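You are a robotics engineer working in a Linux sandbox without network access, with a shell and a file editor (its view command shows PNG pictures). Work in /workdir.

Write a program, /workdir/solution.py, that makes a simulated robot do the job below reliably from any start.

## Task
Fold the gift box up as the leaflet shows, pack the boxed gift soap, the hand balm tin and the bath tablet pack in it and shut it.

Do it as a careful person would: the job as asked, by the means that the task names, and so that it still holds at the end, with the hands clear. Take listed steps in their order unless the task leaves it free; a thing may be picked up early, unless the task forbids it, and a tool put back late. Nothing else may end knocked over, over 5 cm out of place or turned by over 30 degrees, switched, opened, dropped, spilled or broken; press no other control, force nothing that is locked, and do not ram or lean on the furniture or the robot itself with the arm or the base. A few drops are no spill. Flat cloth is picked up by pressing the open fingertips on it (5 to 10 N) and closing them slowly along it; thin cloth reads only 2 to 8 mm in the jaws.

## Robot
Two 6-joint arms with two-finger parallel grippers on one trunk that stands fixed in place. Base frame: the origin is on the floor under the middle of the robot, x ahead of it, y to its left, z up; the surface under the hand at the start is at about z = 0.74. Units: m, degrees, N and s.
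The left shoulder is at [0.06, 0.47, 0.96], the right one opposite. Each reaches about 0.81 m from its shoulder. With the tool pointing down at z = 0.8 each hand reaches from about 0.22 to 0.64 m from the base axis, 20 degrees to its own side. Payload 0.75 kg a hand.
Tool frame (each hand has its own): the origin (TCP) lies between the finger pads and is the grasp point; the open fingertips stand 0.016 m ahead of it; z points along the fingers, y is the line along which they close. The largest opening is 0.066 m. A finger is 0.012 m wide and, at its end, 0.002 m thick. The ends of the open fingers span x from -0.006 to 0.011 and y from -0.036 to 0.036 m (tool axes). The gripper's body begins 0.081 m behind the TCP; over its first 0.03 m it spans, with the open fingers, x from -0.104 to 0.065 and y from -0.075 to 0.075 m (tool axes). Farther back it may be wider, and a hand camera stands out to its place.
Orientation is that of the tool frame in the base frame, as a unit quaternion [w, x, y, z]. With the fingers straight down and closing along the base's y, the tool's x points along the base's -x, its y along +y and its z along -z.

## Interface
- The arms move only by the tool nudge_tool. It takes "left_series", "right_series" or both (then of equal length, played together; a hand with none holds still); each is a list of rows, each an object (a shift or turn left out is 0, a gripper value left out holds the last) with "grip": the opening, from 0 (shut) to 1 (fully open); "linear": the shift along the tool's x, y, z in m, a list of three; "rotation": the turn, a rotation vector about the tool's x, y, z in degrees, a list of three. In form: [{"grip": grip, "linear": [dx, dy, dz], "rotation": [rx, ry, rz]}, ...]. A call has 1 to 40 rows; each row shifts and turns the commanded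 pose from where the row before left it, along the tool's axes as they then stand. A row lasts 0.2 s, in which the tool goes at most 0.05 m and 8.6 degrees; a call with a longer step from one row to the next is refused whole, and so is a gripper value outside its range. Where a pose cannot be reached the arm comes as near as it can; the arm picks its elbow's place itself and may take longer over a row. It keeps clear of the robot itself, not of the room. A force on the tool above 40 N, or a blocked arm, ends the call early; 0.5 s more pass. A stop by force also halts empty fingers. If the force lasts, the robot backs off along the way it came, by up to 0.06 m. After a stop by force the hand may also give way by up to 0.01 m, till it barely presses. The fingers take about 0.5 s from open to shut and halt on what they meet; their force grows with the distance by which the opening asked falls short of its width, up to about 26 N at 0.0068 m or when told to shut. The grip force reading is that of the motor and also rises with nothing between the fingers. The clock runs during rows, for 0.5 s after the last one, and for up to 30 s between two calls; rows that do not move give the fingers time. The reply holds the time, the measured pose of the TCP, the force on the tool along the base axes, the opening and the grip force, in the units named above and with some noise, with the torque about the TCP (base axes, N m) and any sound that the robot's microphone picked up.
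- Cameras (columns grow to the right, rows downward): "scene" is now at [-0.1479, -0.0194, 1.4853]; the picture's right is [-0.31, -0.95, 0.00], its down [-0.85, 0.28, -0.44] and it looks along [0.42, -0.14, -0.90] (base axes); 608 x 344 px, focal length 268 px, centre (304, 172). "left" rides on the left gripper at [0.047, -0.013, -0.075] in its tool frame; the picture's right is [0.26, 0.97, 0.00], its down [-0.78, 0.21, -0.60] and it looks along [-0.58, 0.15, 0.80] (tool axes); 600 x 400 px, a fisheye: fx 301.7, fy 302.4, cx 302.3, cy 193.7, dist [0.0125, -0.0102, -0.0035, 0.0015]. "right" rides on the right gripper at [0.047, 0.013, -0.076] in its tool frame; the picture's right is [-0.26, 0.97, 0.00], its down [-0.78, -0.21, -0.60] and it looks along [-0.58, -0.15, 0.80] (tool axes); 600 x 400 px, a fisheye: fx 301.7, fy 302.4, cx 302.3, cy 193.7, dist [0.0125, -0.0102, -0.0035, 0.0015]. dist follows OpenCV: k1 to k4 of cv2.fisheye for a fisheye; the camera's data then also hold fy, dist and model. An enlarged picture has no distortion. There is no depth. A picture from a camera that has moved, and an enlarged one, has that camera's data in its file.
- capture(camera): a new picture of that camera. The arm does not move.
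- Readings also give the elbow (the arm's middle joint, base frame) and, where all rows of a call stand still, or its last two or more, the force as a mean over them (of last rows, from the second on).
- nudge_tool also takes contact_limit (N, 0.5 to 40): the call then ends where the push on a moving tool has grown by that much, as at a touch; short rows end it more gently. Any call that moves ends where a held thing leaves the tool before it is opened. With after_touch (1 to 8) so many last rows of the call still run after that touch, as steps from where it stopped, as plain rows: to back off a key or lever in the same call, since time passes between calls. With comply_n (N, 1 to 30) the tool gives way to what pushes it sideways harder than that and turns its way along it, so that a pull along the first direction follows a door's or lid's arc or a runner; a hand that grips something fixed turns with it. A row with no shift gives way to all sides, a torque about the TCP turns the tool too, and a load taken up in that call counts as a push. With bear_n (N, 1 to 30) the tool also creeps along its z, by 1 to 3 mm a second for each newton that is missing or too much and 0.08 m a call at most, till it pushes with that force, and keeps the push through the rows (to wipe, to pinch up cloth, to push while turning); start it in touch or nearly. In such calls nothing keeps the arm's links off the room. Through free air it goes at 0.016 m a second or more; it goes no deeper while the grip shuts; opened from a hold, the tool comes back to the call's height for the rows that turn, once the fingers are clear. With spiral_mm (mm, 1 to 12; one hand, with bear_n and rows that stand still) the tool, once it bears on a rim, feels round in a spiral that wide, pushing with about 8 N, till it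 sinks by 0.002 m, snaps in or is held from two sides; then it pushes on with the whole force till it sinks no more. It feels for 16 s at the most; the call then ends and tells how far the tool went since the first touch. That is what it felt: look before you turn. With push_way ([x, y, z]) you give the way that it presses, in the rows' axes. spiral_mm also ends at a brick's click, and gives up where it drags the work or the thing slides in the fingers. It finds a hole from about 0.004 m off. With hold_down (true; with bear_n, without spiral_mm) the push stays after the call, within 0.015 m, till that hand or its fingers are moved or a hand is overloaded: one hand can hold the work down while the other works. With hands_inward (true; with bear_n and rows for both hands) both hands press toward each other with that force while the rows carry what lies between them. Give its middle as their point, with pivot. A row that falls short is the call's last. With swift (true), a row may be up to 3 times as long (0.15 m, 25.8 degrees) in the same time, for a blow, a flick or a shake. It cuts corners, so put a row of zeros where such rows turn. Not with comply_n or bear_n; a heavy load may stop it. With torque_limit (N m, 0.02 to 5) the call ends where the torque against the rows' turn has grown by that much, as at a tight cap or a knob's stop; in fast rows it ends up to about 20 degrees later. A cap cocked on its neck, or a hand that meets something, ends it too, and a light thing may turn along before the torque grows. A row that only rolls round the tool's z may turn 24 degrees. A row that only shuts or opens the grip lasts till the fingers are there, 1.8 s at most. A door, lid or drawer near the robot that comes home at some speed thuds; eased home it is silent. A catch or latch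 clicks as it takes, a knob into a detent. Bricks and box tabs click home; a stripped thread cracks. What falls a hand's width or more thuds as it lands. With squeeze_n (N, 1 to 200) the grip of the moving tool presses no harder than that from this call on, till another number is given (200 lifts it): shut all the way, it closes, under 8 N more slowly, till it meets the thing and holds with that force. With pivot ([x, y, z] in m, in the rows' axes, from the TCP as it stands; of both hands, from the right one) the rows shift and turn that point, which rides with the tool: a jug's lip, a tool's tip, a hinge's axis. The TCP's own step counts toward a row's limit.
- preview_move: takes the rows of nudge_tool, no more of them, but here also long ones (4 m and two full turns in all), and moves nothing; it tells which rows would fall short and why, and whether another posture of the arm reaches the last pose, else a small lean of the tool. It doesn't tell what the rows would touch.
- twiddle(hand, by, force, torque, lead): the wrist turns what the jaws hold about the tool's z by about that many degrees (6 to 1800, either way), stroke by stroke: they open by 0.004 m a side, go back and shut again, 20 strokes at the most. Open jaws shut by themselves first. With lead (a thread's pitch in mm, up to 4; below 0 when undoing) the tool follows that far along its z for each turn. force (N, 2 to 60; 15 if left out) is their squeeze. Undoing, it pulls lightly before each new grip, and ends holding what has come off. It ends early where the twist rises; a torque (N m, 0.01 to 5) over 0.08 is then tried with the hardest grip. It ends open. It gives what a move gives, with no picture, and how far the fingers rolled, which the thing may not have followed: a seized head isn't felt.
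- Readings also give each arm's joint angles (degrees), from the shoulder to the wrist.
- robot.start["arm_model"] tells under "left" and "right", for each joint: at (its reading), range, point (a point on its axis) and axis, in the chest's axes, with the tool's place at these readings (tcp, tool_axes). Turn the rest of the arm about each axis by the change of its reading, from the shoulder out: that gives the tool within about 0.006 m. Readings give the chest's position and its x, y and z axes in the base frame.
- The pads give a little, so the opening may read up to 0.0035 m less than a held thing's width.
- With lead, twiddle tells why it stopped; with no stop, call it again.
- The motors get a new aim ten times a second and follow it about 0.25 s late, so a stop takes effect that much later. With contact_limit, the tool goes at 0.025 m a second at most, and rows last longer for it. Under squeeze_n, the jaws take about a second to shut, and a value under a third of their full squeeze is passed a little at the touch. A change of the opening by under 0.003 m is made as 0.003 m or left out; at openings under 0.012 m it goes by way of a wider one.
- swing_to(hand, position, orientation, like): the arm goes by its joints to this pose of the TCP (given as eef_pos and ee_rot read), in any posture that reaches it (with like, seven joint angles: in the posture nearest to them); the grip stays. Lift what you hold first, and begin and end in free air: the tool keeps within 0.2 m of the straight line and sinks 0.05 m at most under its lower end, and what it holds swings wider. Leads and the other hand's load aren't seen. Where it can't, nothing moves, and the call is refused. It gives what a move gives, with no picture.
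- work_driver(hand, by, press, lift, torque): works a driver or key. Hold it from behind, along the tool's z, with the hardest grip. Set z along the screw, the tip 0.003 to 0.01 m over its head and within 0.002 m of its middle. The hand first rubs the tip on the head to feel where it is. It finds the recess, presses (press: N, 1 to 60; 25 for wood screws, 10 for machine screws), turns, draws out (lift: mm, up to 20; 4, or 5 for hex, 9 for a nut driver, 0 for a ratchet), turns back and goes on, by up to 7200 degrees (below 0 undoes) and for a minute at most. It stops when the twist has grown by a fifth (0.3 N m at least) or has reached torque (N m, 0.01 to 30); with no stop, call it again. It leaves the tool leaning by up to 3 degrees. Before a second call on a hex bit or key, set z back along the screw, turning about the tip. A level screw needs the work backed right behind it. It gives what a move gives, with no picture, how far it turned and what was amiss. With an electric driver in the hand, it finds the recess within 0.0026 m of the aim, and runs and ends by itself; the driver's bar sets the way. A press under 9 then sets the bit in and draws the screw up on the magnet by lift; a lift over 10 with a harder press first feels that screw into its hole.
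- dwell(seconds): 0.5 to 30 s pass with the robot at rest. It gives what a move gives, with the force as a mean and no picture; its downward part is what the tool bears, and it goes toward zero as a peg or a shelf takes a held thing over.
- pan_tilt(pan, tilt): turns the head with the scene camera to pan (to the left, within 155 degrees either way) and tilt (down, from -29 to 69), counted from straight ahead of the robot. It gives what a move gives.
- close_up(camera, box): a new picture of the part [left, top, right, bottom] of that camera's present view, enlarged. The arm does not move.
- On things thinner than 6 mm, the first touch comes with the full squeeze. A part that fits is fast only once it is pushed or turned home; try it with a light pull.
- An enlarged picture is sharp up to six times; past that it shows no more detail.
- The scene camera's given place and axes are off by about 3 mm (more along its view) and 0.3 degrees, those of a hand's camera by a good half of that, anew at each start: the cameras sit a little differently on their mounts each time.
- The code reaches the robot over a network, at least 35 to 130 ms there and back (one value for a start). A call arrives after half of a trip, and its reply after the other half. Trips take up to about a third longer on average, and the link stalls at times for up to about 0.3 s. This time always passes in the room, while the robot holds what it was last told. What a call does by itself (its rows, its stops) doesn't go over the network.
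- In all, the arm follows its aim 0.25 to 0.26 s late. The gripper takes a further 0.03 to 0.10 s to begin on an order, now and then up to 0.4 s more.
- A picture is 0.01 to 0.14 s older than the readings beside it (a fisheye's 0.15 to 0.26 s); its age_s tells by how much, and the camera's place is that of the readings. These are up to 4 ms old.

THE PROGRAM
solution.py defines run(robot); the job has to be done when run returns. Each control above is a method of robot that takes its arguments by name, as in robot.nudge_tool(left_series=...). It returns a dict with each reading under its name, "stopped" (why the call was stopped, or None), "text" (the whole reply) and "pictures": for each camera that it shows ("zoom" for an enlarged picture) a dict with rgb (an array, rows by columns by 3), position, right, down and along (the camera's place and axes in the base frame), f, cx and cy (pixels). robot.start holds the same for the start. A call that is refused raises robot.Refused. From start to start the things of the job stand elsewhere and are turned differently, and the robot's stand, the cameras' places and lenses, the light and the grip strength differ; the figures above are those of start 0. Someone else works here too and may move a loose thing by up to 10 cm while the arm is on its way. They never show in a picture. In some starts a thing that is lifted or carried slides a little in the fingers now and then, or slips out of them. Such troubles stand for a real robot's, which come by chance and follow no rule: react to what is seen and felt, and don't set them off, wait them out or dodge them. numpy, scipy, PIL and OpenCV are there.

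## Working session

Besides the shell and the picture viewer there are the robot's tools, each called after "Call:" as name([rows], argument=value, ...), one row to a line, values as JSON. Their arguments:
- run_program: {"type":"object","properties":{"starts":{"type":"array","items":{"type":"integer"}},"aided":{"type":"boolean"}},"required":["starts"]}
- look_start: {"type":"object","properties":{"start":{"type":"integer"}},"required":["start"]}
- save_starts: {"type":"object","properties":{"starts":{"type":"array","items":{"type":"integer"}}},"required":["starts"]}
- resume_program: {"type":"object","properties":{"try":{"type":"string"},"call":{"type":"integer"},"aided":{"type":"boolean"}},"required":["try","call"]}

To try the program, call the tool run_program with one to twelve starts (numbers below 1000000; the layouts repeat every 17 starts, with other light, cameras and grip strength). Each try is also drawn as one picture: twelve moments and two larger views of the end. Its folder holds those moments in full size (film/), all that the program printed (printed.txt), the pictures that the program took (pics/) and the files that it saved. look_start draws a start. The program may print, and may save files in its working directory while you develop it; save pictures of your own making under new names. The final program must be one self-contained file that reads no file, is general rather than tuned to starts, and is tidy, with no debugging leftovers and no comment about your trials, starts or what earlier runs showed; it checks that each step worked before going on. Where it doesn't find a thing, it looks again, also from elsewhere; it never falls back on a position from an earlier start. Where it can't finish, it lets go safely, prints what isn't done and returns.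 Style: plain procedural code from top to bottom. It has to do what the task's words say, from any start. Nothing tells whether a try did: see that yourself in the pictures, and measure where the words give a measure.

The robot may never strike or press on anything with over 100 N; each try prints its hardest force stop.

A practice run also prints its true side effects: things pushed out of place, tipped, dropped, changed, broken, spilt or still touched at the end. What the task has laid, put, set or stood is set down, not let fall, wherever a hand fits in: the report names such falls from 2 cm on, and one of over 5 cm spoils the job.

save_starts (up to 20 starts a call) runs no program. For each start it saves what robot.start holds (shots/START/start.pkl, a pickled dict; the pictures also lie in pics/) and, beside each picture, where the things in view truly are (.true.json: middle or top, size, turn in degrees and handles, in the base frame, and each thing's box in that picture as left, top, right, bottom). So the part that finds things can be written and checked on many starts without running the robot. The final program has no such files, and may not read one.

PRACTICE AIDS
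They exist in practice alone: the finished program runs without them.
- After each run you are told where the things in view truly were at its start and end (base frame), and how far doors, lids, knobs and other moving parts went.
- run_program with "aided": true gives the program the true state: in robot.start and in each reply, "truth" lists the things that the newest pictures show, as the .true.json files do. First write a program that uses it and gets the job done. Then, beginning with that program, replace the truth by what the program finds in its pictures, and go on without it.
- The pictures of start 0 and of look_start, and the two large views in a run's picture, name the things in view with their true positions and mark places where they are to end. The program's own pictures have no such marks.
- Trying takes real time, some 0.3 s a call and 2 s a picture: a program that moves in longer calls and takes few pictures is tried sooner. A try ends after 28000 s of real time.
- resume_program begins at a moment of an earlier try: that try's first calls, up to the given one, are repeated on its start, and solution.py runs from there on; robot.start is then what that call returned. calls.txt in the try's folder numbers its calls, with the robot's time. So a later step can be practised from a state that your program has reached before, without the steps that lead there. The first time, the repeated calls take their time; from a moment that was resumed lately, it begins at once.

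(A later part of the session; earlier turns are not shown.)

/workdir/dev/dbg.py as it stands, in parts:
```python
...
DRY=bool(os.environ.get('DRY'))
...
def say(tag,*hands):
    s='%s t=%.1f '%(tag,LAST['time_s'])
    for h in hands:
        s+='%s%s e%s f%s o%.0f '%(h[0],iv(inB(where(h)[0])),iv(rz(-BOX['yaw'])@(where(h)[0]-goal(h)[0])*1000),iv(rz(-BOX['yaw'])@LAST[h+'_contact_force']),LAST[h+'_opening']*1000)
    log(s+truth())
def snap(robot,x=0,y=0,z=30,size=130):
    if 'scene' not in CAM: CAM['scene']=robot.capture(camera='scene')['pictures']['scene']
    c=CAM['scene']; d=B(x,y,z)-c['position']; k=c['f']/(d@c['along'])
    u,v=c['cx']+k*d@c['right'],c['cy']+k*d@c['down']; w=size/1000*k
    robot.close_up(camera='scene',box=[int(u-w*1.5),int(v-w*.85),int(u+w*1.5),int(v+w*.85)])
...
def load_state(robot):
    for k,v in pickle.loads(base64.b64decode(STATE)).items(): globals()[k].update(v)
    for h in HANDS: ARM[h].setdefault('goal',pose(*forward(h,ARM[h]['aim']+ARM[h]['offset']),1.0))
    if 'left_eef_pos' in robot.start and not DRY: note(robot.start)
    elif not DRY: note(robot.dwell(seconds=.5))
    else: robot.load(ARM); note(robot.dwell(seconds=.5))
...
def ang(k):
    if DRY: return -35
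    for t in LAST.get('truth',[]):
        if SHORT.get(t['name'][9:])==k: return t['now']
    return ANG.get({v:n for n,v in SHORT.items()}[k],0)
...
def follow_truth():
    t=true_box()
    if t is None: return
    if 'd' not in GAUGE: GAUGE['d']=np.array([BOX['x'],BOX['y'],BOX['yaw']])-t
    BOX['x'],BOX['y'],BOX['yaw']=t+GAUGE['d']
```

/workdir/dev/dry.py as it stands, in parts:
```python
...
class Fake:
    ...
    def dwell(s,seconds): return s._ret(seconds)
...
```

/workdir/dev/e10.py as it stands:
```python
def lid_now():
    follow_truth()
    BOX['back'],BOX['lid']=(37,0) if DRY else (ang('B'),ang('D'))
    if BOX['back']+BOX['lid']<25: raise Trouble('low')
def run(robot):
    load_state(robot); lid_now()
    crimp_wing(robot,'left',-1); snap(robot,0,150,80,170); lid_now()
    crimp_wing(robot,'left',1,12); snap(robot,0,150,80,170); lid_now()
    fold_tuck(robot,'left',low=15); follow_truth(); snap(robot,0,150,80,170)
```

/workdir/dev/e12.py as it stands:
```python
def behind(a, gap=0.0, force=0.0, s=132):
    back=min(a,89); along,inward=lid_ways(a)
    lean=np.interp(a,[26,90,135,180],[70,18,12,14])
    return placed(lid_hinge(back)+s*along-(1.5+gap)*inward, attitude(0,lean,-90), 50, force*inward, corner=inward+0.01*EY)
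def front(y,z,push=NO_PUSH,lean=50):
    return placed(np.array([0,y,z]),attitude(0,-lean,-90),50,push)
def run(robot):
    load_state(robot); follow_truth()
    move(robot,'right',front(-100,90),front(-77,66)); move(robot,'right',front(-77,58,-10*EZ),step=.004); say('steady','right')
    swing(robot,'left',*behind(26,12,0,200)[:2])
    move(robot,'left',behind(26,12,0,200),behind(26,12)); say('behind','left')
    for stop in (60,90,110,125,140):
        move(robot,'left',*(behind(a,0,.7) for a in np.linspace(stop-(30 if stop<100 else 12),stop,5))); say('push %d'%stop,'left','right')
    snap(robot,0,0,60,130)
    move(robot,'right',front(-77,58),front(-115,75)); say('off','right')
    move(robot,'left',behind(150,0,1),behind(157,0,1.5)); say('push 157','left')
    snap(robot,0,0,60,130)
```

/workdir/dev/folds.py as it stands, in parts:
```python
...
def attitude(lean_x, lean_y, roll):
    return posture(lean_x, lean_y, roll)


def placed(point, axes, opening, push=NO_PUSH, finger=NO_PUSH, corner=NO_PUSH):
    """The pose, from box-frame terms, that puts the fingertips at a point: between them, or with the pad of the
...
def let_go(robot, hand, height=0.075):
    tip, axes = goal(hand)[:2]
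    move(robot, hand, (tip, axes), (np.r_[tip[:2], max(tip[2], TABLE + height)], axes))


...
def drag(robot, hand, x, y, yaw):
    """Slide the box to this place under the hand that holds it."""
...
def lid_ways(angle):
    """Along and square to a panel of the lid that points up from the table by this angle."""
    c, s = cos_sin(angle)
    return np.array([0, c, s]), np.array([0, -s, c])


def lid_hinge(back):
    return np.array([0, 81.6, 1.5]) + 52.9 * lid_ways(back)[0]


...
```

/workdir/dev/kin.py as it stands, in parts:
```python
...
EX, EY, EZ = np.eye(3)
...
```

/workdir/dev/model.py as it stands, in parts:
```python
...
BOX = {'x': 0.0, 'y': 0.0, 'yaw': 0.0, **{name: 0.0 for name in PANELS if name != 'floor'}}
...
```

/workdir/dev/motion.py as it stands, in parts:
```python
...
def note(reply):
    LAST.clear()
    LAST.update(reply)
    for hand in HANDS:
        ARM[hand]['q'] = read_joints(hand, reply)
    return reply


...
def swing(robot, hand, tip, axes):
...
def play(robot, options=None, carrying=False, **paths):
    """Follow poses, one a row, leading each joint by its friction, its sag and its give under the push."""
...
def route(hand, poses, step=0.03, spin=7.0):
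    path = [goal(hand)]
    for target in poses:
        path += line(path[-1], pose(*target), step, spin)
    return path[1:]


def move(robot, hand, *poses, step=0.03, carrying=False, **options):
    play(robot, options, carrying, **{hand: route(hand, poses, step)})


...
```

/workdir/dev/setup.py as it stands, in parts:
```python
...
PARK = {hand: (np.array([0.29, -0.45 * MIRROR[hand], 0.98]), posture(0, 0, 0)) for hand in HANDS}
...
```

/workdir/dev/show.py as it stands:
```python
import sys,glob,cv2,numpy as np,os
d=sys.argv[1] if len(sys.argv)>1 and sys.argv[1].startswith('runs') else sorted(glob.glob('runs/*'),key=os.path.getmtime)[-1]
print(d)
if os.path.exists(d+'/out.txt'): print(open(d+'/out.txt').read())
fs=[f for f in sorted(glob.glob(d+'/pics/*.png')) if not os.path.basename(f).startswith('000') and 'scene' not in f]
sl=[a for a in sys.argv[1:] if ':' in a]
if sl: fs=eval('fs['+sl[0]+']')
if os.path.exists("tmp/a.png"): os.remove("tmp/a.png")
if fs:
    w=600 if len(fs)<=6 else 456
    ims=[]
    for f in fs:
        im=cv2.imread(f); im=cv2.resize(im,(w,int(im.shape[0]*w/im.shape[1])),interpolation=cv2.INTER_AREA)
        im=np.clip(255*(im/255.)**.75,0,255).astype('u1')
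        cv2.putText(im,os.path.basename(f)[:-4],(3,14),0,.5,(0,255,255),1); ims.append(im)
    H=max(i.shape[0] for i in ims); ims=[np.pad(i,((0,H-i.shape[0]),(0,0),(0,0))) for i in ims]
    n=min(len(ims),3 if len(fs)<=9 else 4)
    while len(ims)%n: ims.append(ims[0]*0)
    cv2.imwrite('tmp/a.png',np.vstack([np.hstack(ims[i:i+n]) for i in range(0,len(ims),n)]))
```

```bash
cd /workdir && python3 dev/show.py
```

```text
runs/051_start9
drag force 6.0
drag t=443.1 r(-3,-14,4) e(-2,-2,1) f(2,4,15) o66 box=363,-4,1 y-1 t0 rb=84 B=25 P=77 D=-1
free t=445.1 
gripped gf 8 t=454.6 r(83,-191,7) e(-1,1,0) f(0,0,4) o35 
lifted t=455.8 r(82,-191,85) e(-2,0,-1) f(0,0,-6) o35 
down t=462.3 r(-20,-29,11) e(0,-1,2) f(1,2,3) o35 
put t=464.1 r(-21,-29,86) e(-1,-1,0) f(-1,0,-4) o43 
gripped gf 10 t=473.5 r(-47,-239,6) e(-3,1,-1) f(0,-1,3) o48 
  !! stopped in row 3 (right hand): the held thing left the tool; the commanded pose is now the measured one
stopped in row 3 (right hand): the held thing left the tool; the commanded pose is now the measured one
gripped gf 9 t=484.9 r(-43,-238,4) e(-2,-1,-3) f(2,1,3) o48 
lifted t=486.1 r(-40,-236,85) e(1,1,-1) f(1,-2,-6) o48 
down t=492.9 r(34,22,10) e(-1,0,1) f(2,2,1) o48 
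put t=494.7 r(33,22,83) e(-1,0,-4) f(0,0,-4) o55 
gripped gf 9 t=503.0 r(241,-153,7) e(-1,0,-1) f(-7,-5,2) o47 
lifted t=504.2 r(239,-153,80) e(-3,0,-7) f(0,-1,-5) o47 
down t=511.6 r(-36,27,12) e(0,0,3) f(1,1,3) o47 
put t=513.2 r(-36,26,85) e(1,-1,-1) f(0,0,-5) o55 box=362,-3,1 y-2 t0
steady t=518.1 r(2,-78,56) e(2,1,1) f(-3,-2,12) o50 
behind t=521.5 l(0,254,71) e(0,0,2) f(-4,1,4) o50 box=362,-7,1 y-1 t0
push 60 t=523.1 l(-2,174,163) e(-2,-2,3) f(0,0,-5) o50 r(2,-78,54) e(2,2,0) f(-2,-1,11) o50 D=3 rb=88 B=59
push 90 t=524.7 l(-3,83,187) e(-3,-2,1) f(-5,6,-2) o50 r(2,-78,54) e(2,2,0) f(-2,-1,10) o50 D=7 B=85 rb=89
push 110 t=526.3 l(0,41,179) e(0,1,1) f(-5,9,-1) o50 r(2,-78,54) e(2,2,0) f(-3,0,11) o50 box=362,-7,2 y-1 t0 D=18 B=90
push 125 t=527.9 l(1,10,164) e(1,1,1) f(-6,10,0) o50 r(2,-78,54) e(2,2,0) f(-2,-1,11) o50 box=362,-7,1 y-1 t0 D=33
push 140 t=529.5 l(1,-17,142) e(1,-1,2) f(-6,10,0) o50 r(2,-78,54) e(2,2,0) f(-2,-1,10) o50 D=48
off t=530.9 r(1,-117,72) e(1,1,0) f(4,4,-6) o50 box=361,-10,1 y-2 t0
push 157 t=531.9 l(0,-37,107) e(0,0,0) f(-6,10,1) o50 D=65
```

```bash
cd /workdir && python3 - <<'P'
e=open('dev/e12.py').read()
s=e[:e.index('def run')]+'''
def tuck(a,p,gap=0.0,force=0.0,r=20):
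    radial,inward=lid_ways(a+p)
    point=lid_hinge(90)+153.5*lid_ways(a)[0]+r*radial-(1.5+gap)*inward
    return placed(point,attitude(0,-55,-90),50,force*inward,corner=inward)
def run(robot):
    load_state(robot); follow_truth()
    move(robot,'right',tuck(156,77,14)); say('before','right')
    play(robot,right=route('right',[tuck(158,102,0,2)],.005),left=route('left',[behind(158,0,1.5)])); say('tucked','left','right')
    play(robot,right=route('right',[tuck(166,101,0,2)],.005),left=route('left',[behind(166,0,2)],.005)); say('in','left','right')
    move(robot,'right',tuck(166,100,35)); say('off','left','right')
    move(robot,'left',behind(180,0,3),step=.005); say('down','left')
    move(robot,'left',behind(181,0,8),step=.005); say('pressed','left')
    note(robot.dwell(seconds=3)); say('held','left')
    move(robot,'left',behind(180,0,0),behind(180,40,0),step=.01); say('free','left')
    note(robot.dwell(seconds=5)); say('later','left')
    swing(robot,'left',*PARK['left'])
    snap(robot,0,0,40,110); say('end')
'''
open('dev/e14.py','w').write(s)
P
./mk e14 051 531.9
```

```text
resume 051_start9 call ['282'] 531.9
  NEAR before before {'hands': '-3(-4,-133,227)'}
  NEAR before tucked {'hands': '-3(-4,-132,222)'}
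  NEAR before pressed {'hands': '-1(-4,-153,174)'}
  NEAR before free {'hands': '0(-4,-153,174)'}
dry ok: calls 12 pictures 1 time 21
```

Call:
resume_program(try="051_start9", call=282, aided=true)

```text
start 9: the program ran to its end; ended at 554 s after 11 calls; force stops 0; side effects: gift flap is still touched; picture: runs/052_start9/film.png
truly, at the start (base frame, m): gift box middle [0.376, 0.08, 0.741], turned 3.0 degrees; boxed gift soap middle [0.308, -0.243, 0.751], turned 0.0 degrees; gift box inside top [0.376, 0.082, 0.743], turned 3.0 degrees; hand balm tin middle [0.596, -0.162, 0.75], turned -147.0 degrees; bath tablet pack middle [0.437, -0.194, 0.75], turned 147.0 degrees; gift box inner wall middle [0.386, -0.087, 0.741], turned to -0.0 degrees (shut 90.0, open 0.0); gift box left side middle [0.263, 0.073, 0.741], turned to -0.0 degrees (shut 90.0, open 0.0); gift box left front ear middle [0.27, -0.034, 0.741], turned to -0.0 degrees (shut 90.0, open 0.0); gift box wall top middle [0.384, -0.058, 0.741], turned to -0.0 degrees (shut 90.0, open 0.0); gift box left back ear middle [0.257, 0.181, 0.741], turned to 0.0 degrees (shut 90.0, open 0.0); gift box front wall middle [0.383, -0.028, 0.741], turned to -0.0 degrees (shut 90.0, open 0.0); gift box back wall middle [0.37, 0.188, 0.741], turned to -0.0 degrees (shut 90.0, open 0.0); gift box right front ear middle [0.495, -0.021, 0.741], turned to -0.0 degrees (shut 90.0, open 0.0); gift box right side middle [0.489, 0.087, 0.741], turned to -0.0 degrees (shut 90.0, open 0.0); gift box left lid wing middle [0.262, 0.288, 0.741], turned to 0.0 degrees (shut 90.0, open 0.0); gift box right back ear middle [0.483, 0.194, 0.741], turned to 0.0 degrees (shut 90.0, open 0.0)
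truly, at the end (base frame, m): gift box middle [0.363, -0.008, 0.741], turned -1.0 degrees; gift box lid flap middle [0.361, -0.095, 0.816], turned to 30.4 degrees (shut 90.0, open 0.0); gift box wall top middle [0.361, -0.087, 0.794], turned to 94.2 degrees (shut 90.0, open 0.0); gift box front wall middle [0.361, -0.09, 0.768], turned to 89.5 degrees (shut 90.0, open 0.0); gift box inner wall middle [0.362, -0.083, 0.768], turned to 85.0 degrees (shut 90.0, open 0.0); gift box lid middle [0.364, 0.001, 0.809], turned to 82.4 degrees (shut 90.0, open 0.0); gift box left lid wing middle [0.284, -0.004, 0.789], turned to 95.6 degrees (shut 90.0, open 0.0); gift box right lid wing middle [0.444, -0.008, 0.789], turned to 95.0 degrees (shut 90.0, open 0.0); gift box left side middle [0.277, -0.006, 0.768], turned to 90.8 degrees (shut 90.0, open 0.0); gift box right side middle [0.45, -0.011, 0.768], turned to 89.7 degrees (shut 90.0, open 0.0); gift box back wall middle [0.366, 0.075, 0.768], turned to 86.8 degrees (shut 90.0, open 0.0); gift box right back ear middle [0.423, 0.069, 0.768], turned to 89.4 degrees (shut 90.0, open 0.0)
truly, parts that move: gift box inner wall turns from 90 (shut) to 0 (open) degrees: -0 at the start, -0 to 85 on the way, 85 at the end; gift box left side turns from 90 (shut) to 0 (open) degrees: -0 at the start, -0 to 91 on the way, 90.8 at the end; gift box left front ear turns from 90 (shut) to 0 (open) degrees: -0 at the start, -0 to -0 on the way, -0 at the end; gift box wall top turns from 90 (shut) to 0 (open) degrees: -0 at the start, -0 to 94.3 on the way, 94.2 at the end; gift box left back ear turns from 90 (shut) to 0 (open) degrees: 0 at the start, 0 to 90 on the way, 89.5 at the end; gift box front wall turns from 90 (shut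) to 0 (open) degrees: -0 at the start, -0 to 89.5 on the way, 89.5 at the end; gift box back wall turns from 90 (shut) to 0 (open) degrees: -0 at the start, -0 to 90.5 on the way, 86.8 at the end; gift box right front ear turns from 90 (shut) to 0 (open) degrees: -0 at the start, -0 to -0 on the way, -0 at the end
```

```bash
cd /workdir && python3 dev/show.py
```

```text
runs/052_start9
before t=532.9 r(1,-80,112) e(1,2,1) f(-1,-1,-5) o50 D=65 lb=90
tucked t=534.7 l(-2,-38,103) e(-2,0,-2) f(-6,10,0) o50 r(1,-69,86) e(1,3,2) f(-4,-5,4) o50 box=362,-5,1 y-2 t0 D=76 B=86
in t=536.3 l(0,-45,93) e(0,-2,5) f(1,1,9) o51 r(2,-73,72) e(2,3,9) f(0,-4,10) o50 box=362,-3,1 y-2 t0 D=78
off t=537.3 l(0,-48,91) e(0,-4,3) f(1,-1,4) o50 r(1,-111,66) e(1,0,0) f(5,3,-6) o50 P=76 B=88
down t=539.3 l(3,-58,63) e(3,1,5) f(-6,12,8) o50 box=363,-7,1 y-2 t0 P=24 D=87 B=90
pressed t=540.3 l(3,-59,59) e(3,0,3) f(1,1,12) o50 box=364,-8,1 y-1 t0 P=-3 D=89
held t=543.9 l(3,-59,59) e(3,0,3) f(1,0,11) o50 
free t=545.9 l(0,-60,94) e(0,-1,-4) f(1,0,-4) o50 box=363,-8,1 y-1 t0 P=30 D=83 B=87
later t=551.5 l(0,-60,94) e(0,-1,-4) f(1,0,-5) o50 
end t=553.9 
```

View /workdir/tmp/a.png

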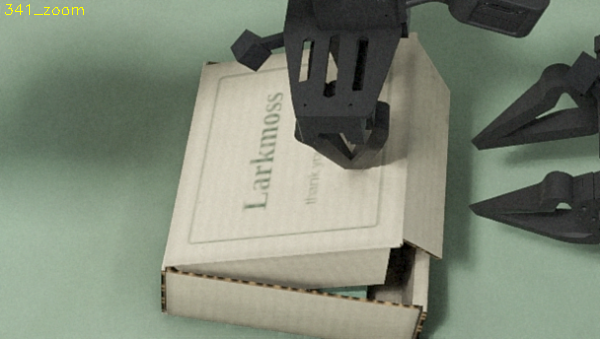

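```bash
cd /workdir && cat >> dev/folds.py <<'P'


def crimp_tuck(robot, hand, gap=0, seconds=6):
    """With one finger behind the lid, push the half-bent flap over with the other and squeeze it down."""
    along, inward = lid_ways(BOX['back'] + BOX['lid'])

    def jaws(s, behind, opening):
        point = lid_hinge(BOX['back']) + s * along - behind * inward
        return placed(point, np.c_[-EX, -inward, -along], opening, finger=-inward)

    swing(robot, hand, *jaws(200, 20, 52)[:2])
    move(robot, hand, jaws(200, 20, 52), jaws(172, 20, 52))
    move(robot, hand, jaws(150, 20, 52), jaws(125, 6, 40), step=0.012)
    say('pushed', hand)
    move(robot, hand, jaws(108, 2, 30), jaws(102, 2, 15), *[jaws(102, 2, gap)] * 2, step=0.012)
    say('crimped', hand, 'right')
    note(robot.dwell(seconds=seconds))
    say('crimped', hand, 'right')
    move(robot, hand, *[jaws(102, 8, 62)] * 3, jaws(185, 8, 62))
    say('flap free', hand)
P
python3 - <<'P'
e=open('dev/e12.py').read()
s=e[:e.index('def run')]+'''
def lid_now():
    follow_truth()
    BOX['back'],BOX['lid']=(29,0) if DRY else (ang('B'),ang('D'))
def run(robot):
    load_state(robot); lid_now()
    crimp_tuck(robot,'left')
    drag(robot,'right',.365,.03,0); say('drag','right'); follow_truth()
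    let_go(robot,'right',.09)
    move(robot,'right',front(-100,90),front(-77,66)); move(robot,'right',front(-77,58,-10*EZ),step=.004); say('steady','right')
    swing(robot,'left',*behind(26,12,0,200)[:2])
    move(robot,'left',behind(26,12,0,200),behind(26,12)); say('behind','left')
    for stop in (60,90,110,125,140):
        move(robot,'left',*(behind(a,0,.7) for a in np.linspace(stop-(30 if stop<100 else 12),stop,5))); say('push %d'%stop,'left','right')
    move(robot,'right',front(-77,58),front(-135,75)); say('off','right'); follow_truth()
    move(robot,'left',behind(150,0,1),behind(157,0,1.5)); say('push 157','left')
    move(robot,'left',behind(168,0,2),step=.005); say('168','left')
    move(robot,'left',behind(180,0,3),step=.005); say('down','left')
    move(robot,'left',behind(181,0,8),step=.005); say('pressed','left')
    note(robot.dwell(seconds=3)); say('held','left')
    move(robot,'left',behind(180,0,0),behind(180,40,0),behind(150,40,0),step=.01); say('free','left')
    note(robot.dwell(seconds=5)); say('later','left')
    snap(robot,0,0,40,110); say('end')
'''
open('dev/e14.py','w').write(s)
P
./mk e14 050 436.8
```

```text
resume 050_start9 call ['217'] 436.8
dry ok: calls 28 pictures 1 time 52
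```

```bash
cd /workdir && cat mk && cat dev/e14.py && wc -l dev/*.py
```

```text
#!/bin/bash
# mk EXP [RUN TIME]
cd /workdir; cat dev/kin.py dev/motion.py dev/model.py dev/vision.py dev/setup.py $(ls dev/track.py dev/folds.py 2>/dev/null) dev/dbg.py dev/$1.py > solution.py
if [ -n "$2" ]; then python3 - $2 $3 <<'P'
import sys,base64,pickle,glob
d=glob.glob('runs/%s*'%sys.argv[1])[0]
if sys.argv[2]=='cal':
    a,b,m,c,g,t=pickle.load(open(d+'/state_cal.pkl','rb')); st=dict(ARM=a,BOX=b,MOUNT=m,CAM=c,ANG=g)
else:
    f=open(d+'/states.pkl','rb'); S=[]
    while f.peek(1): S.append(pickle.load(f))
    t,st=min(S[::-1],key=lambda s:abs(s[0]-float(sys.argv[2])))
open('solution.py','a').write('\nSTATE=%r\n'%base64.b64encode(pickle.dumps(st)))
c=[l.split() for l in open(d+'/calls.txt') if l[0].isdigit()]
print('resume',d[5:],'call',[l[0] for l in c if abs(float(l[1])-t)<.06],t)
P
python3 dev/dry.py 2>&1 | tail -14; else python3 -m py_compile solution.py; fi
def behind(a, gap=0.0, force=0.0, s=132):
    back=min(a,89); along,inward=lid_ways(a)
    lean=np.interp(a,[26,90,135,180],[70,18,12,14])
    return placed(lid_hinge(back)+s*along-(1.5+gap)*inward, attitude(0,lean,-90), 50, force*inward, corner=inward+0.01*EY)
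def front(y,z,push=NO_PUSH,lean=50):
    return placed(np.array([0,y,z]),attitude(0,-lean,-90),50,push)

def lid_now():
    follow_truth()
    BOX['back'],BOX['lid']=(29,0) if DRY else (ang('B'),ang('D'))
def run(robot):
    load_state(robot); lid_now()
    crimp_tuck(robot,'left')
    drag(robot,'right',.365,.03,0); say('drag','right'); follow_truth()
    let_go(robot,'right',.09)
    move(robot,'right',front(-100,90),front(-77,66)); move(robot,'right',front(-77,58,-10*EZ),step=.004); say('steady','right')
    swing(robot,'left',*behind(26,12,0,200)[:2])
    move(robot,'left',behind(26,12,0,200),behind(26,12)); say('behind','left')
    for stop in (60,90,110,125,140):
        move(robot,'left',*(behind(a,0,.7) for a in np.linspace(stop-(30 if stop<100 else 12),stop,5))); say('push %d'%stop,'left','right')
    move(robot,'right',front(-77,58),front(-135,75)); say('off','right'); follow_truth()
    move(robot,'left',behind(150,0,1),behind(157,0,1.5)); say('push 157','left')
    move(robot,'left',behind(168,0,2),step=.005); say('168','left')
    move(robot,'left',behind(180,0,3),step=.005); say('down','left')
    move(robot,'left',behind(181,0,8),step=.005); say('pressed','left')
    note(robot.dwell(seconds=3)); say('held','left')
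    move(robot,'left',behind(180,0,0),behind(180,40,0),behind(150,40,0),step=.01); say('free','left')
    note(robot.dwell(seconds=5)); say('later','left')
    snap(robot,0,0,40,110); say('end')
   30 dev/base0.py
   64 dev/dbg.py
   78 dev/dry.py
    6 dev/e1.py
    9 dev/e10.py
   20 dev/e11.py
   17 dev/e12.py
   48 dev/e13.py
   29 dev/e14.py
   17 dev/e2.py
   35 dev/e3.py
   22 dev/e4.py
   21 dev/e5.py
   12 dev/e6.py
   33 dev/e7.py
   21 dev/e8.py
   10 dev/e9.py
  311 dev/folds.py
  103 dev/kin.py
   11 dev/kin0.py
   86 dev/model.py
  174 dev/motion.py
   33 dev/setup.py
   19 dev/show.py
  175 dev/vision.py
 1384 total
```

```bash
cd /workdir && cat dev/kin.py dev/motion.py
```

```text
import re

import cv2
import numpy as np
from scipy.spatial.transform import Rotation

# ---------------------------------------------------------------- kinematics
HANDS = ('left', 'right')
MIRROR = {'left': -1.0, 'right': 1.0}
UPPER_ARM, FOREARM, WRIST_TO_TCP, TCP_TO_TIP = np.hypot(0.3, 0.05955), 0.3, 0.2, 0.016
ELBOW_SET = np.degrees(np.arctan2(0.05955, 0.3))
LOW = np.array([-175., -104., 2., -175., 10., -175.])
HIGH = np.array([175., 70., 178., 175., 126., 175.])
FLANGE = np.array([[0., 0., 1.], [0., 1., 0.], [-1., 0., 0.]])
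EX, EY, EZ = np.eye(3)


def unit(v):
    v = np.asarray(v, float)
    return v / np.linalg.norm(v)


def turn(axis, degrees):
    x, y, z = unit(axis)
    k = np.array([[0, -z, y], [z, 0, -x], [-y, x, 0]])
    a = np.radians(degrees)
    return np.eye(3) + np.sin(a) * k + (1 - np.cos(a)) * k @ k


def rx(degrees):
    c, s = np.cos(np.radians(degrees)), np.sin(np.radians(degrees))
    return np.array([[1, 0, 0], [0, c, -s], [0, s, c]])


def ry(degrees):
    c, s = np.cos(np.radians(degrees)), np.sin(np.radians(degrees))
    return np.array([[c, 0, s], [0, 1, 0], [-s, 0, c]])


def rz(degrees):
    c, s = np.cos(np.radians(degrees)), np.sin(np.radians(degrees))
    return np.array([[c, -s, 0], [s, c, 0], [0, 0, 1]])


def shoulder(hand):
    return np.array([0.06, -0.47 * MIRROR[hand], 0.96])


def links(hand, q):
    """Elbow, wrist, fingertip and tool axes for six joint angles."""
    m = MIRROR[hand]
    base = rz(m * q[0])
    elbow = shoulder(hand) + UPPER_ARM * base @ ry(q[1] + ELBOW_SET)[:, 2]
    fore = base @ ry(q[1] + q[2] - 90)
    wrist = elbow + FOREARM * fore[:, 0]
    axes = fore @ rx(m * q[3]) @ ry(q[4]) @ rx(m * q[5]) @ FLANGE
    return elbow, wrist, wrist + (WRIST_TO_TCP + TCP_TO_TIP) * axes[:, 2], axes


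def forward(hand, q):
    return links(hand, q)[2:]


def inverse(hand, tip, axes):
    """Joint angles (elbow up, wrist bent down) for a fingertip pose, or None beyond the arm's length."""
    m = MIRROR[hand]
    d = tip - (WRIST_TO_TCP + TCP_TO_TIP) * axes[:, 2] - shoulder(hand)
    span = np.linalg.norm(d)
    if not 0.08 < span < UPPER_ARM + FOREARM:
        return None
    azimuth = np.degrees(np.arctan2(d[1], d[0]))
    slope = np.degrees(np.arcsin(d[2] / span))
    at_shoulder = np.degrees(np.arccos((UPPER_ARM ** 2 + span ** 2 - FOREARM ** 2) / (2 * UPPER_ARM * span)))
    at_wrist = np.degrees(np.arccos((FOREARM ** 2 + span ** 2 - UPPER_ARM ** 2) / (2 * FOREARM * span)))
    q1 = 90 - slope - at_shoulder - ELBOW_SET
    pitch = at_wrist - slope
    w = (rz(azimuth) @ ry(pitch)).T @ axes @ FLANGE.T
    q4 = np.degrees(np.arccos(np.clip(w[0, 0], -1, 1)))
    q3 = np.degrees(np.arctan2(w[1, 0], -w[2, 0]))
    q5 = np.degrees(np.arctan2(w[0, 1], w[0, 2]))
    return np.array([m * azimuth, q1, pitch + 90 - q1, m * q3, q4, m * q5])


def to_quat(axes):
    x, y, z, w = Rotation.from_matrix(axes).as_quat()
    return [float(w), float(x), float(y), float(z)]


def from_quat(q):
    return Rotation.from_quat([q[1], q[2], q[3], q[0]]).as_matrix()


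def rotvec(axes):
    return np.degrees(Rotation.from_matrix(axes).as_rotvec())


def from_rotvec(degrees):
    return Rotation.from_rotvec(np.radians(degrees)).as_matrix()


def read_joints(hand, reply):
    axes = from_quat(reply[hand + '_ee_rot'])
    return inverse(hand, np.array(reply[hand + '_eef_pos']) + TCP_TO_TIP * axes[:, 2], axes)


# ---------------------------------------------------------------- moving the arms
FRICTION = np.array([0.29, 0.62, 0.50, 0.15, 0.15, 0.33])    # degrees by which a moving joint trails
STIFFNESS = np.radians([84., 265., 227., 40., 70., 10.4])    # N m for each degree of a joint's give
ROW_SHIFT, ROW_TURN = 0.048, 8.3
TABLE = 0.74
ARM = {hand: {'offset': np.zeros(6), 'drag': np.zeros(6), 'trim': np.zeros(6)} for hand in HANDS}
LAST = {}


class Trouble(Exception):
    pass


def sag(hand, q):
    """Degrees by which gravity pulls each joint past its command."""
    elbow, wrist, _, axes = links(hand, q)
    m = MIRROR[hand]
    out = rz(m * q[0])[:, 0]
    fore = rz(m * q[0]) @ ry(q[1] + q[2] - 90)
    a, b, c = (elbow - shoulder(hand)) @ out, (wrist - elbow) @ out, 0.1 * axes[:, 2] @ out
    g = np.cross(0.1 * axes[:, 2], -EZ)
    return np.array([0, 2.2 * a + 1.3 * b + 1.35 * c + 0.24, 1.03 * b + 0.57 * c + 0.33,
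                     8.3 * m * g @ fore[:, 0], 3.7 * g @ (fore @ rx(m * q[3]))[:, 1], 0])


def note(reply):
    LAST.clear()
    LAST.update(reply)
    for hand in HANDS:
        ARM[hand]['q'] = read_joints(hand, reply)
    return reply


def where(hand):
    """True fingertip and tool axes."""
    return forward(hand, ARM[hand]['q'] + ARM[hand]['offset'])


def pose(tip, axes, grip=None, push=(0, 0, 0)):
    """Where the fingertips are to be, the opening (0 to 1, None keeps it) and the force that they are to exert."""
    return np.array(tip, float), axes, grip, np.array(push, float)


def goal(hand):
    """The pose that the hand was last sent to."""
    return ARM[hand]['goal']


def levers(hand, q):
    """How the fingertip moves with each joint, in m a radian."""
    tip = forward(hand, q)[0]
    return np.array([(forward(hand, q + 0.01 * e)[0] - tip) / np.radians(0.01) for e in np.eye(6)])


def felt(hand):
    """The force that the fingertips exert, judged from how far the joints give."""
    arm = ARM[hand]
    give = inverse(hand, *arm['command']) + sag(hand, arm['q']) - arm['q'] - 0.7 * FRICTION * arm['drag']
    per_newton = levers(hand, arm['q']) / STIFFNESS[:, None]
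    return np.linalg.lstsq(per_newton / FRICTION[:, None], give / FRICTION, rcond=None)[0]


def joints_for(hand, tip, axes):
    q = inverse(hand, tip, axes)
    if q is None or np.any(q < LOW + 1) or np.any(q > HIGH - 1):
        raise Trouble('the %s hand cannot reach %s %s' % (hand, np.round(tip, 3).tolist(), q))
    return q - ARM[hand]['offset']


def swing(robot, hand, tip, axes):
    arm = ARM[hand]
    q = joints_for(hand, tip, axes)
    arm.update(drag=np.sign(q - arm['q']), aim=q, trim=np.zeros(6))
    arm['goal'] = pose(tip, axes, arm['goal'][2] if 'goal' in arm else 1.0)
    command = q - sag(hand, q) + FRICTION * arm['drag']
    tip, axes = arm['command'] = forward(hand, command)
    note(robot.swing_to(hand=hand, position=(tip - TCP_TO_TIP * axes[:, 2]).tolist(), orientation=to_quat(axes),
                        like=np.insert(command, 2, 0.0).tolist()))


def rows_to(hand, tip, axes, count):
    """Rows that take the hand's command to this pose."""
    tip0, axes0 = ARM[hand]['command']
    shift = (tip - TCP_TO_TIP * axes[:, 2]) - (tip0 - TCP_TO_TIP * axes0[:, 2])
    spin = rotvec(axes0.T @ axes)
    ARM[hand]['command'] = (tip, axes)
    return [{'linear': ((axes0 @ from_rotvec(spin * k / count)).T @ shift / count).tolist(),
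             'rotation': (spin / count).tolist(), 'grip': float(goal(hand)[2])} for k in range(count)]


def take_stock(hand):
    """After a stop the hand's command is the pose that it reads."""
    arm = ARM[hand]
    arm.update(command=forward(hand, arm['q']), aim=arm['q'], drag=np.zeros(6), trim=np.zeros(6),
               goal=pose(*where(hand), goal(hand)[2]))


def play(robot, options=None, carrying=False, **paths):
    """Follow poses, one a row, leading each joint by its friction, its sag and its give under the push."""
    series, reached = {hand: [] for hand in paths}, []
    for k in range(max(len(path) for path in paths.values())):
        commands, count = {}, 1
        for hand, path in paths.items():
            arm = ARM[hand]
            tip, axes, grip, push = path[min(k, len(path) - 1)]
            q = joints_for(hand, tip, axes)
            aim = q + (levers(hand, q) @ push / STIFFNESS if push.any() else 0)
            arm['drag'] = np.clip(arm['drag'] + (q - arm['aim']) / 0.1, -1, 1)
            arm['aim'], arm['goal'] = q, (tip, axes, goal(hand)[2] if grip is None else grip, push)
            tip, axes = commands[hand] = forward(hand, aim - sag(hand, q) + FRICTION * arm['drag'] + arm['trim'])
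            tip0, axes0 = arm['command']
            shift = np.linalg.norm(tip - tip0 - TCP_TO_TIP * (axes[:, 2] - axes0[:, 2]))
            count = max(count, int(np.ceil(max(shift / ROW_SHIFT, np.linalg.norm(rotvec(axes0.T @ axes)) / ROW_TURN))))
        for hand in paths:
            series[hand] += rows_to(hand, *commands[hand], count)
        reached += [k] * count
    for first in range(0, len(reached), 40):
        rows = {hand + '_series': rows[first:first + 40] for hand, rows in series.items()}
        stopped = note(robot.nudge_tool(**rows, **(options or {})))['stopped']
        if stopped:
            for hand in paths:
                take_stock(hand)
            row = re.search(r'row (\d+)', stopped)
            if carrying or 'left the tool' not in stopped or not row:
                raise Trouble(stopped)
            # Card that gives way between the jaws reads as a lost load: go on from that row.
            k = reached[min(first + int(row[1]), len(reached)) - 1]
            return play(robot, options, **{hand: path[min(k, len(path) - 1):] for hand, path in paths.items()})


def line(start, end, step=0.03, spin=7.0):
    """Poses along the straight way between two poses."""
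    way = rotvec(start[1].T @ end[1])
    count = max(1, int(np.ceil(max(np.linalg.norm(end[0] - start[0]) / step, np.linalg.norm(way) / spin,
                                   np.linalg.norm((end[3] - start[3]) * [1, 1, 0.4]) / 2.0))))
    return [(start[0] + (end[0] - start[0]) * k / count, start[1] @ from_rotvec(way * k / count), end[2],
             start[3] + (end[3] - start[3]) * k / count) for k in range(1, count + 1)]


def route(hand, poses, step=0.03, spin=7.0):
    path = [goal(hand)]
    for target in poses:
        path += line(path[-1], pose(*target), step, spin)
    return path[1:]


def move(robot, hand, *poses, step=0.03, carrying=False, **options):
    play(robot, options, carrying, **{hand: route(hand, poses, step)})


def settle(robot, hand, within=0.001):
    """In free air, take out what is left between the hand and its goal."""
    arm = ARM[hand]
    for _ in range(3):
        if np.linalg.norm(where(hand)[0] - goal(hand)[0]) < within:
            break
        miss = arm['aim'] - arm['q']
        arm['trim'] = np.clip(arm['trim'] + np.where(miss * arm['drag'] > 0, miss, 0), -0.4, 0.4)
        arm['drag'] = np.where(np.abs(miss) > 0.08, np.sign(miss), arm['drag'])
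        play(robot, **{hand: [goal(hand)]})


def insist(robot, hand, way, most, within=0.0015):
    """Push harder along this way, up to so many newtons, till the fingertips have got to their goal."""
    for _ in range(4):
        tip, axes, grip, push = goal(hand)
        short = (tip - where(hand)[0]) @ way
        if abs(short) < within or (short > 0 and push @ way >= most - 0.1):
            break
        give = np.radians(1) * np.sum((levers(hand, ARM[hand]['q']) @ way) ** 2 / STIFFNESS)
        move(robot, hand, (tip, axes, grip, push + way * min(short / give, most - push @ way)))
    return goal(hand)[3] @ way
```

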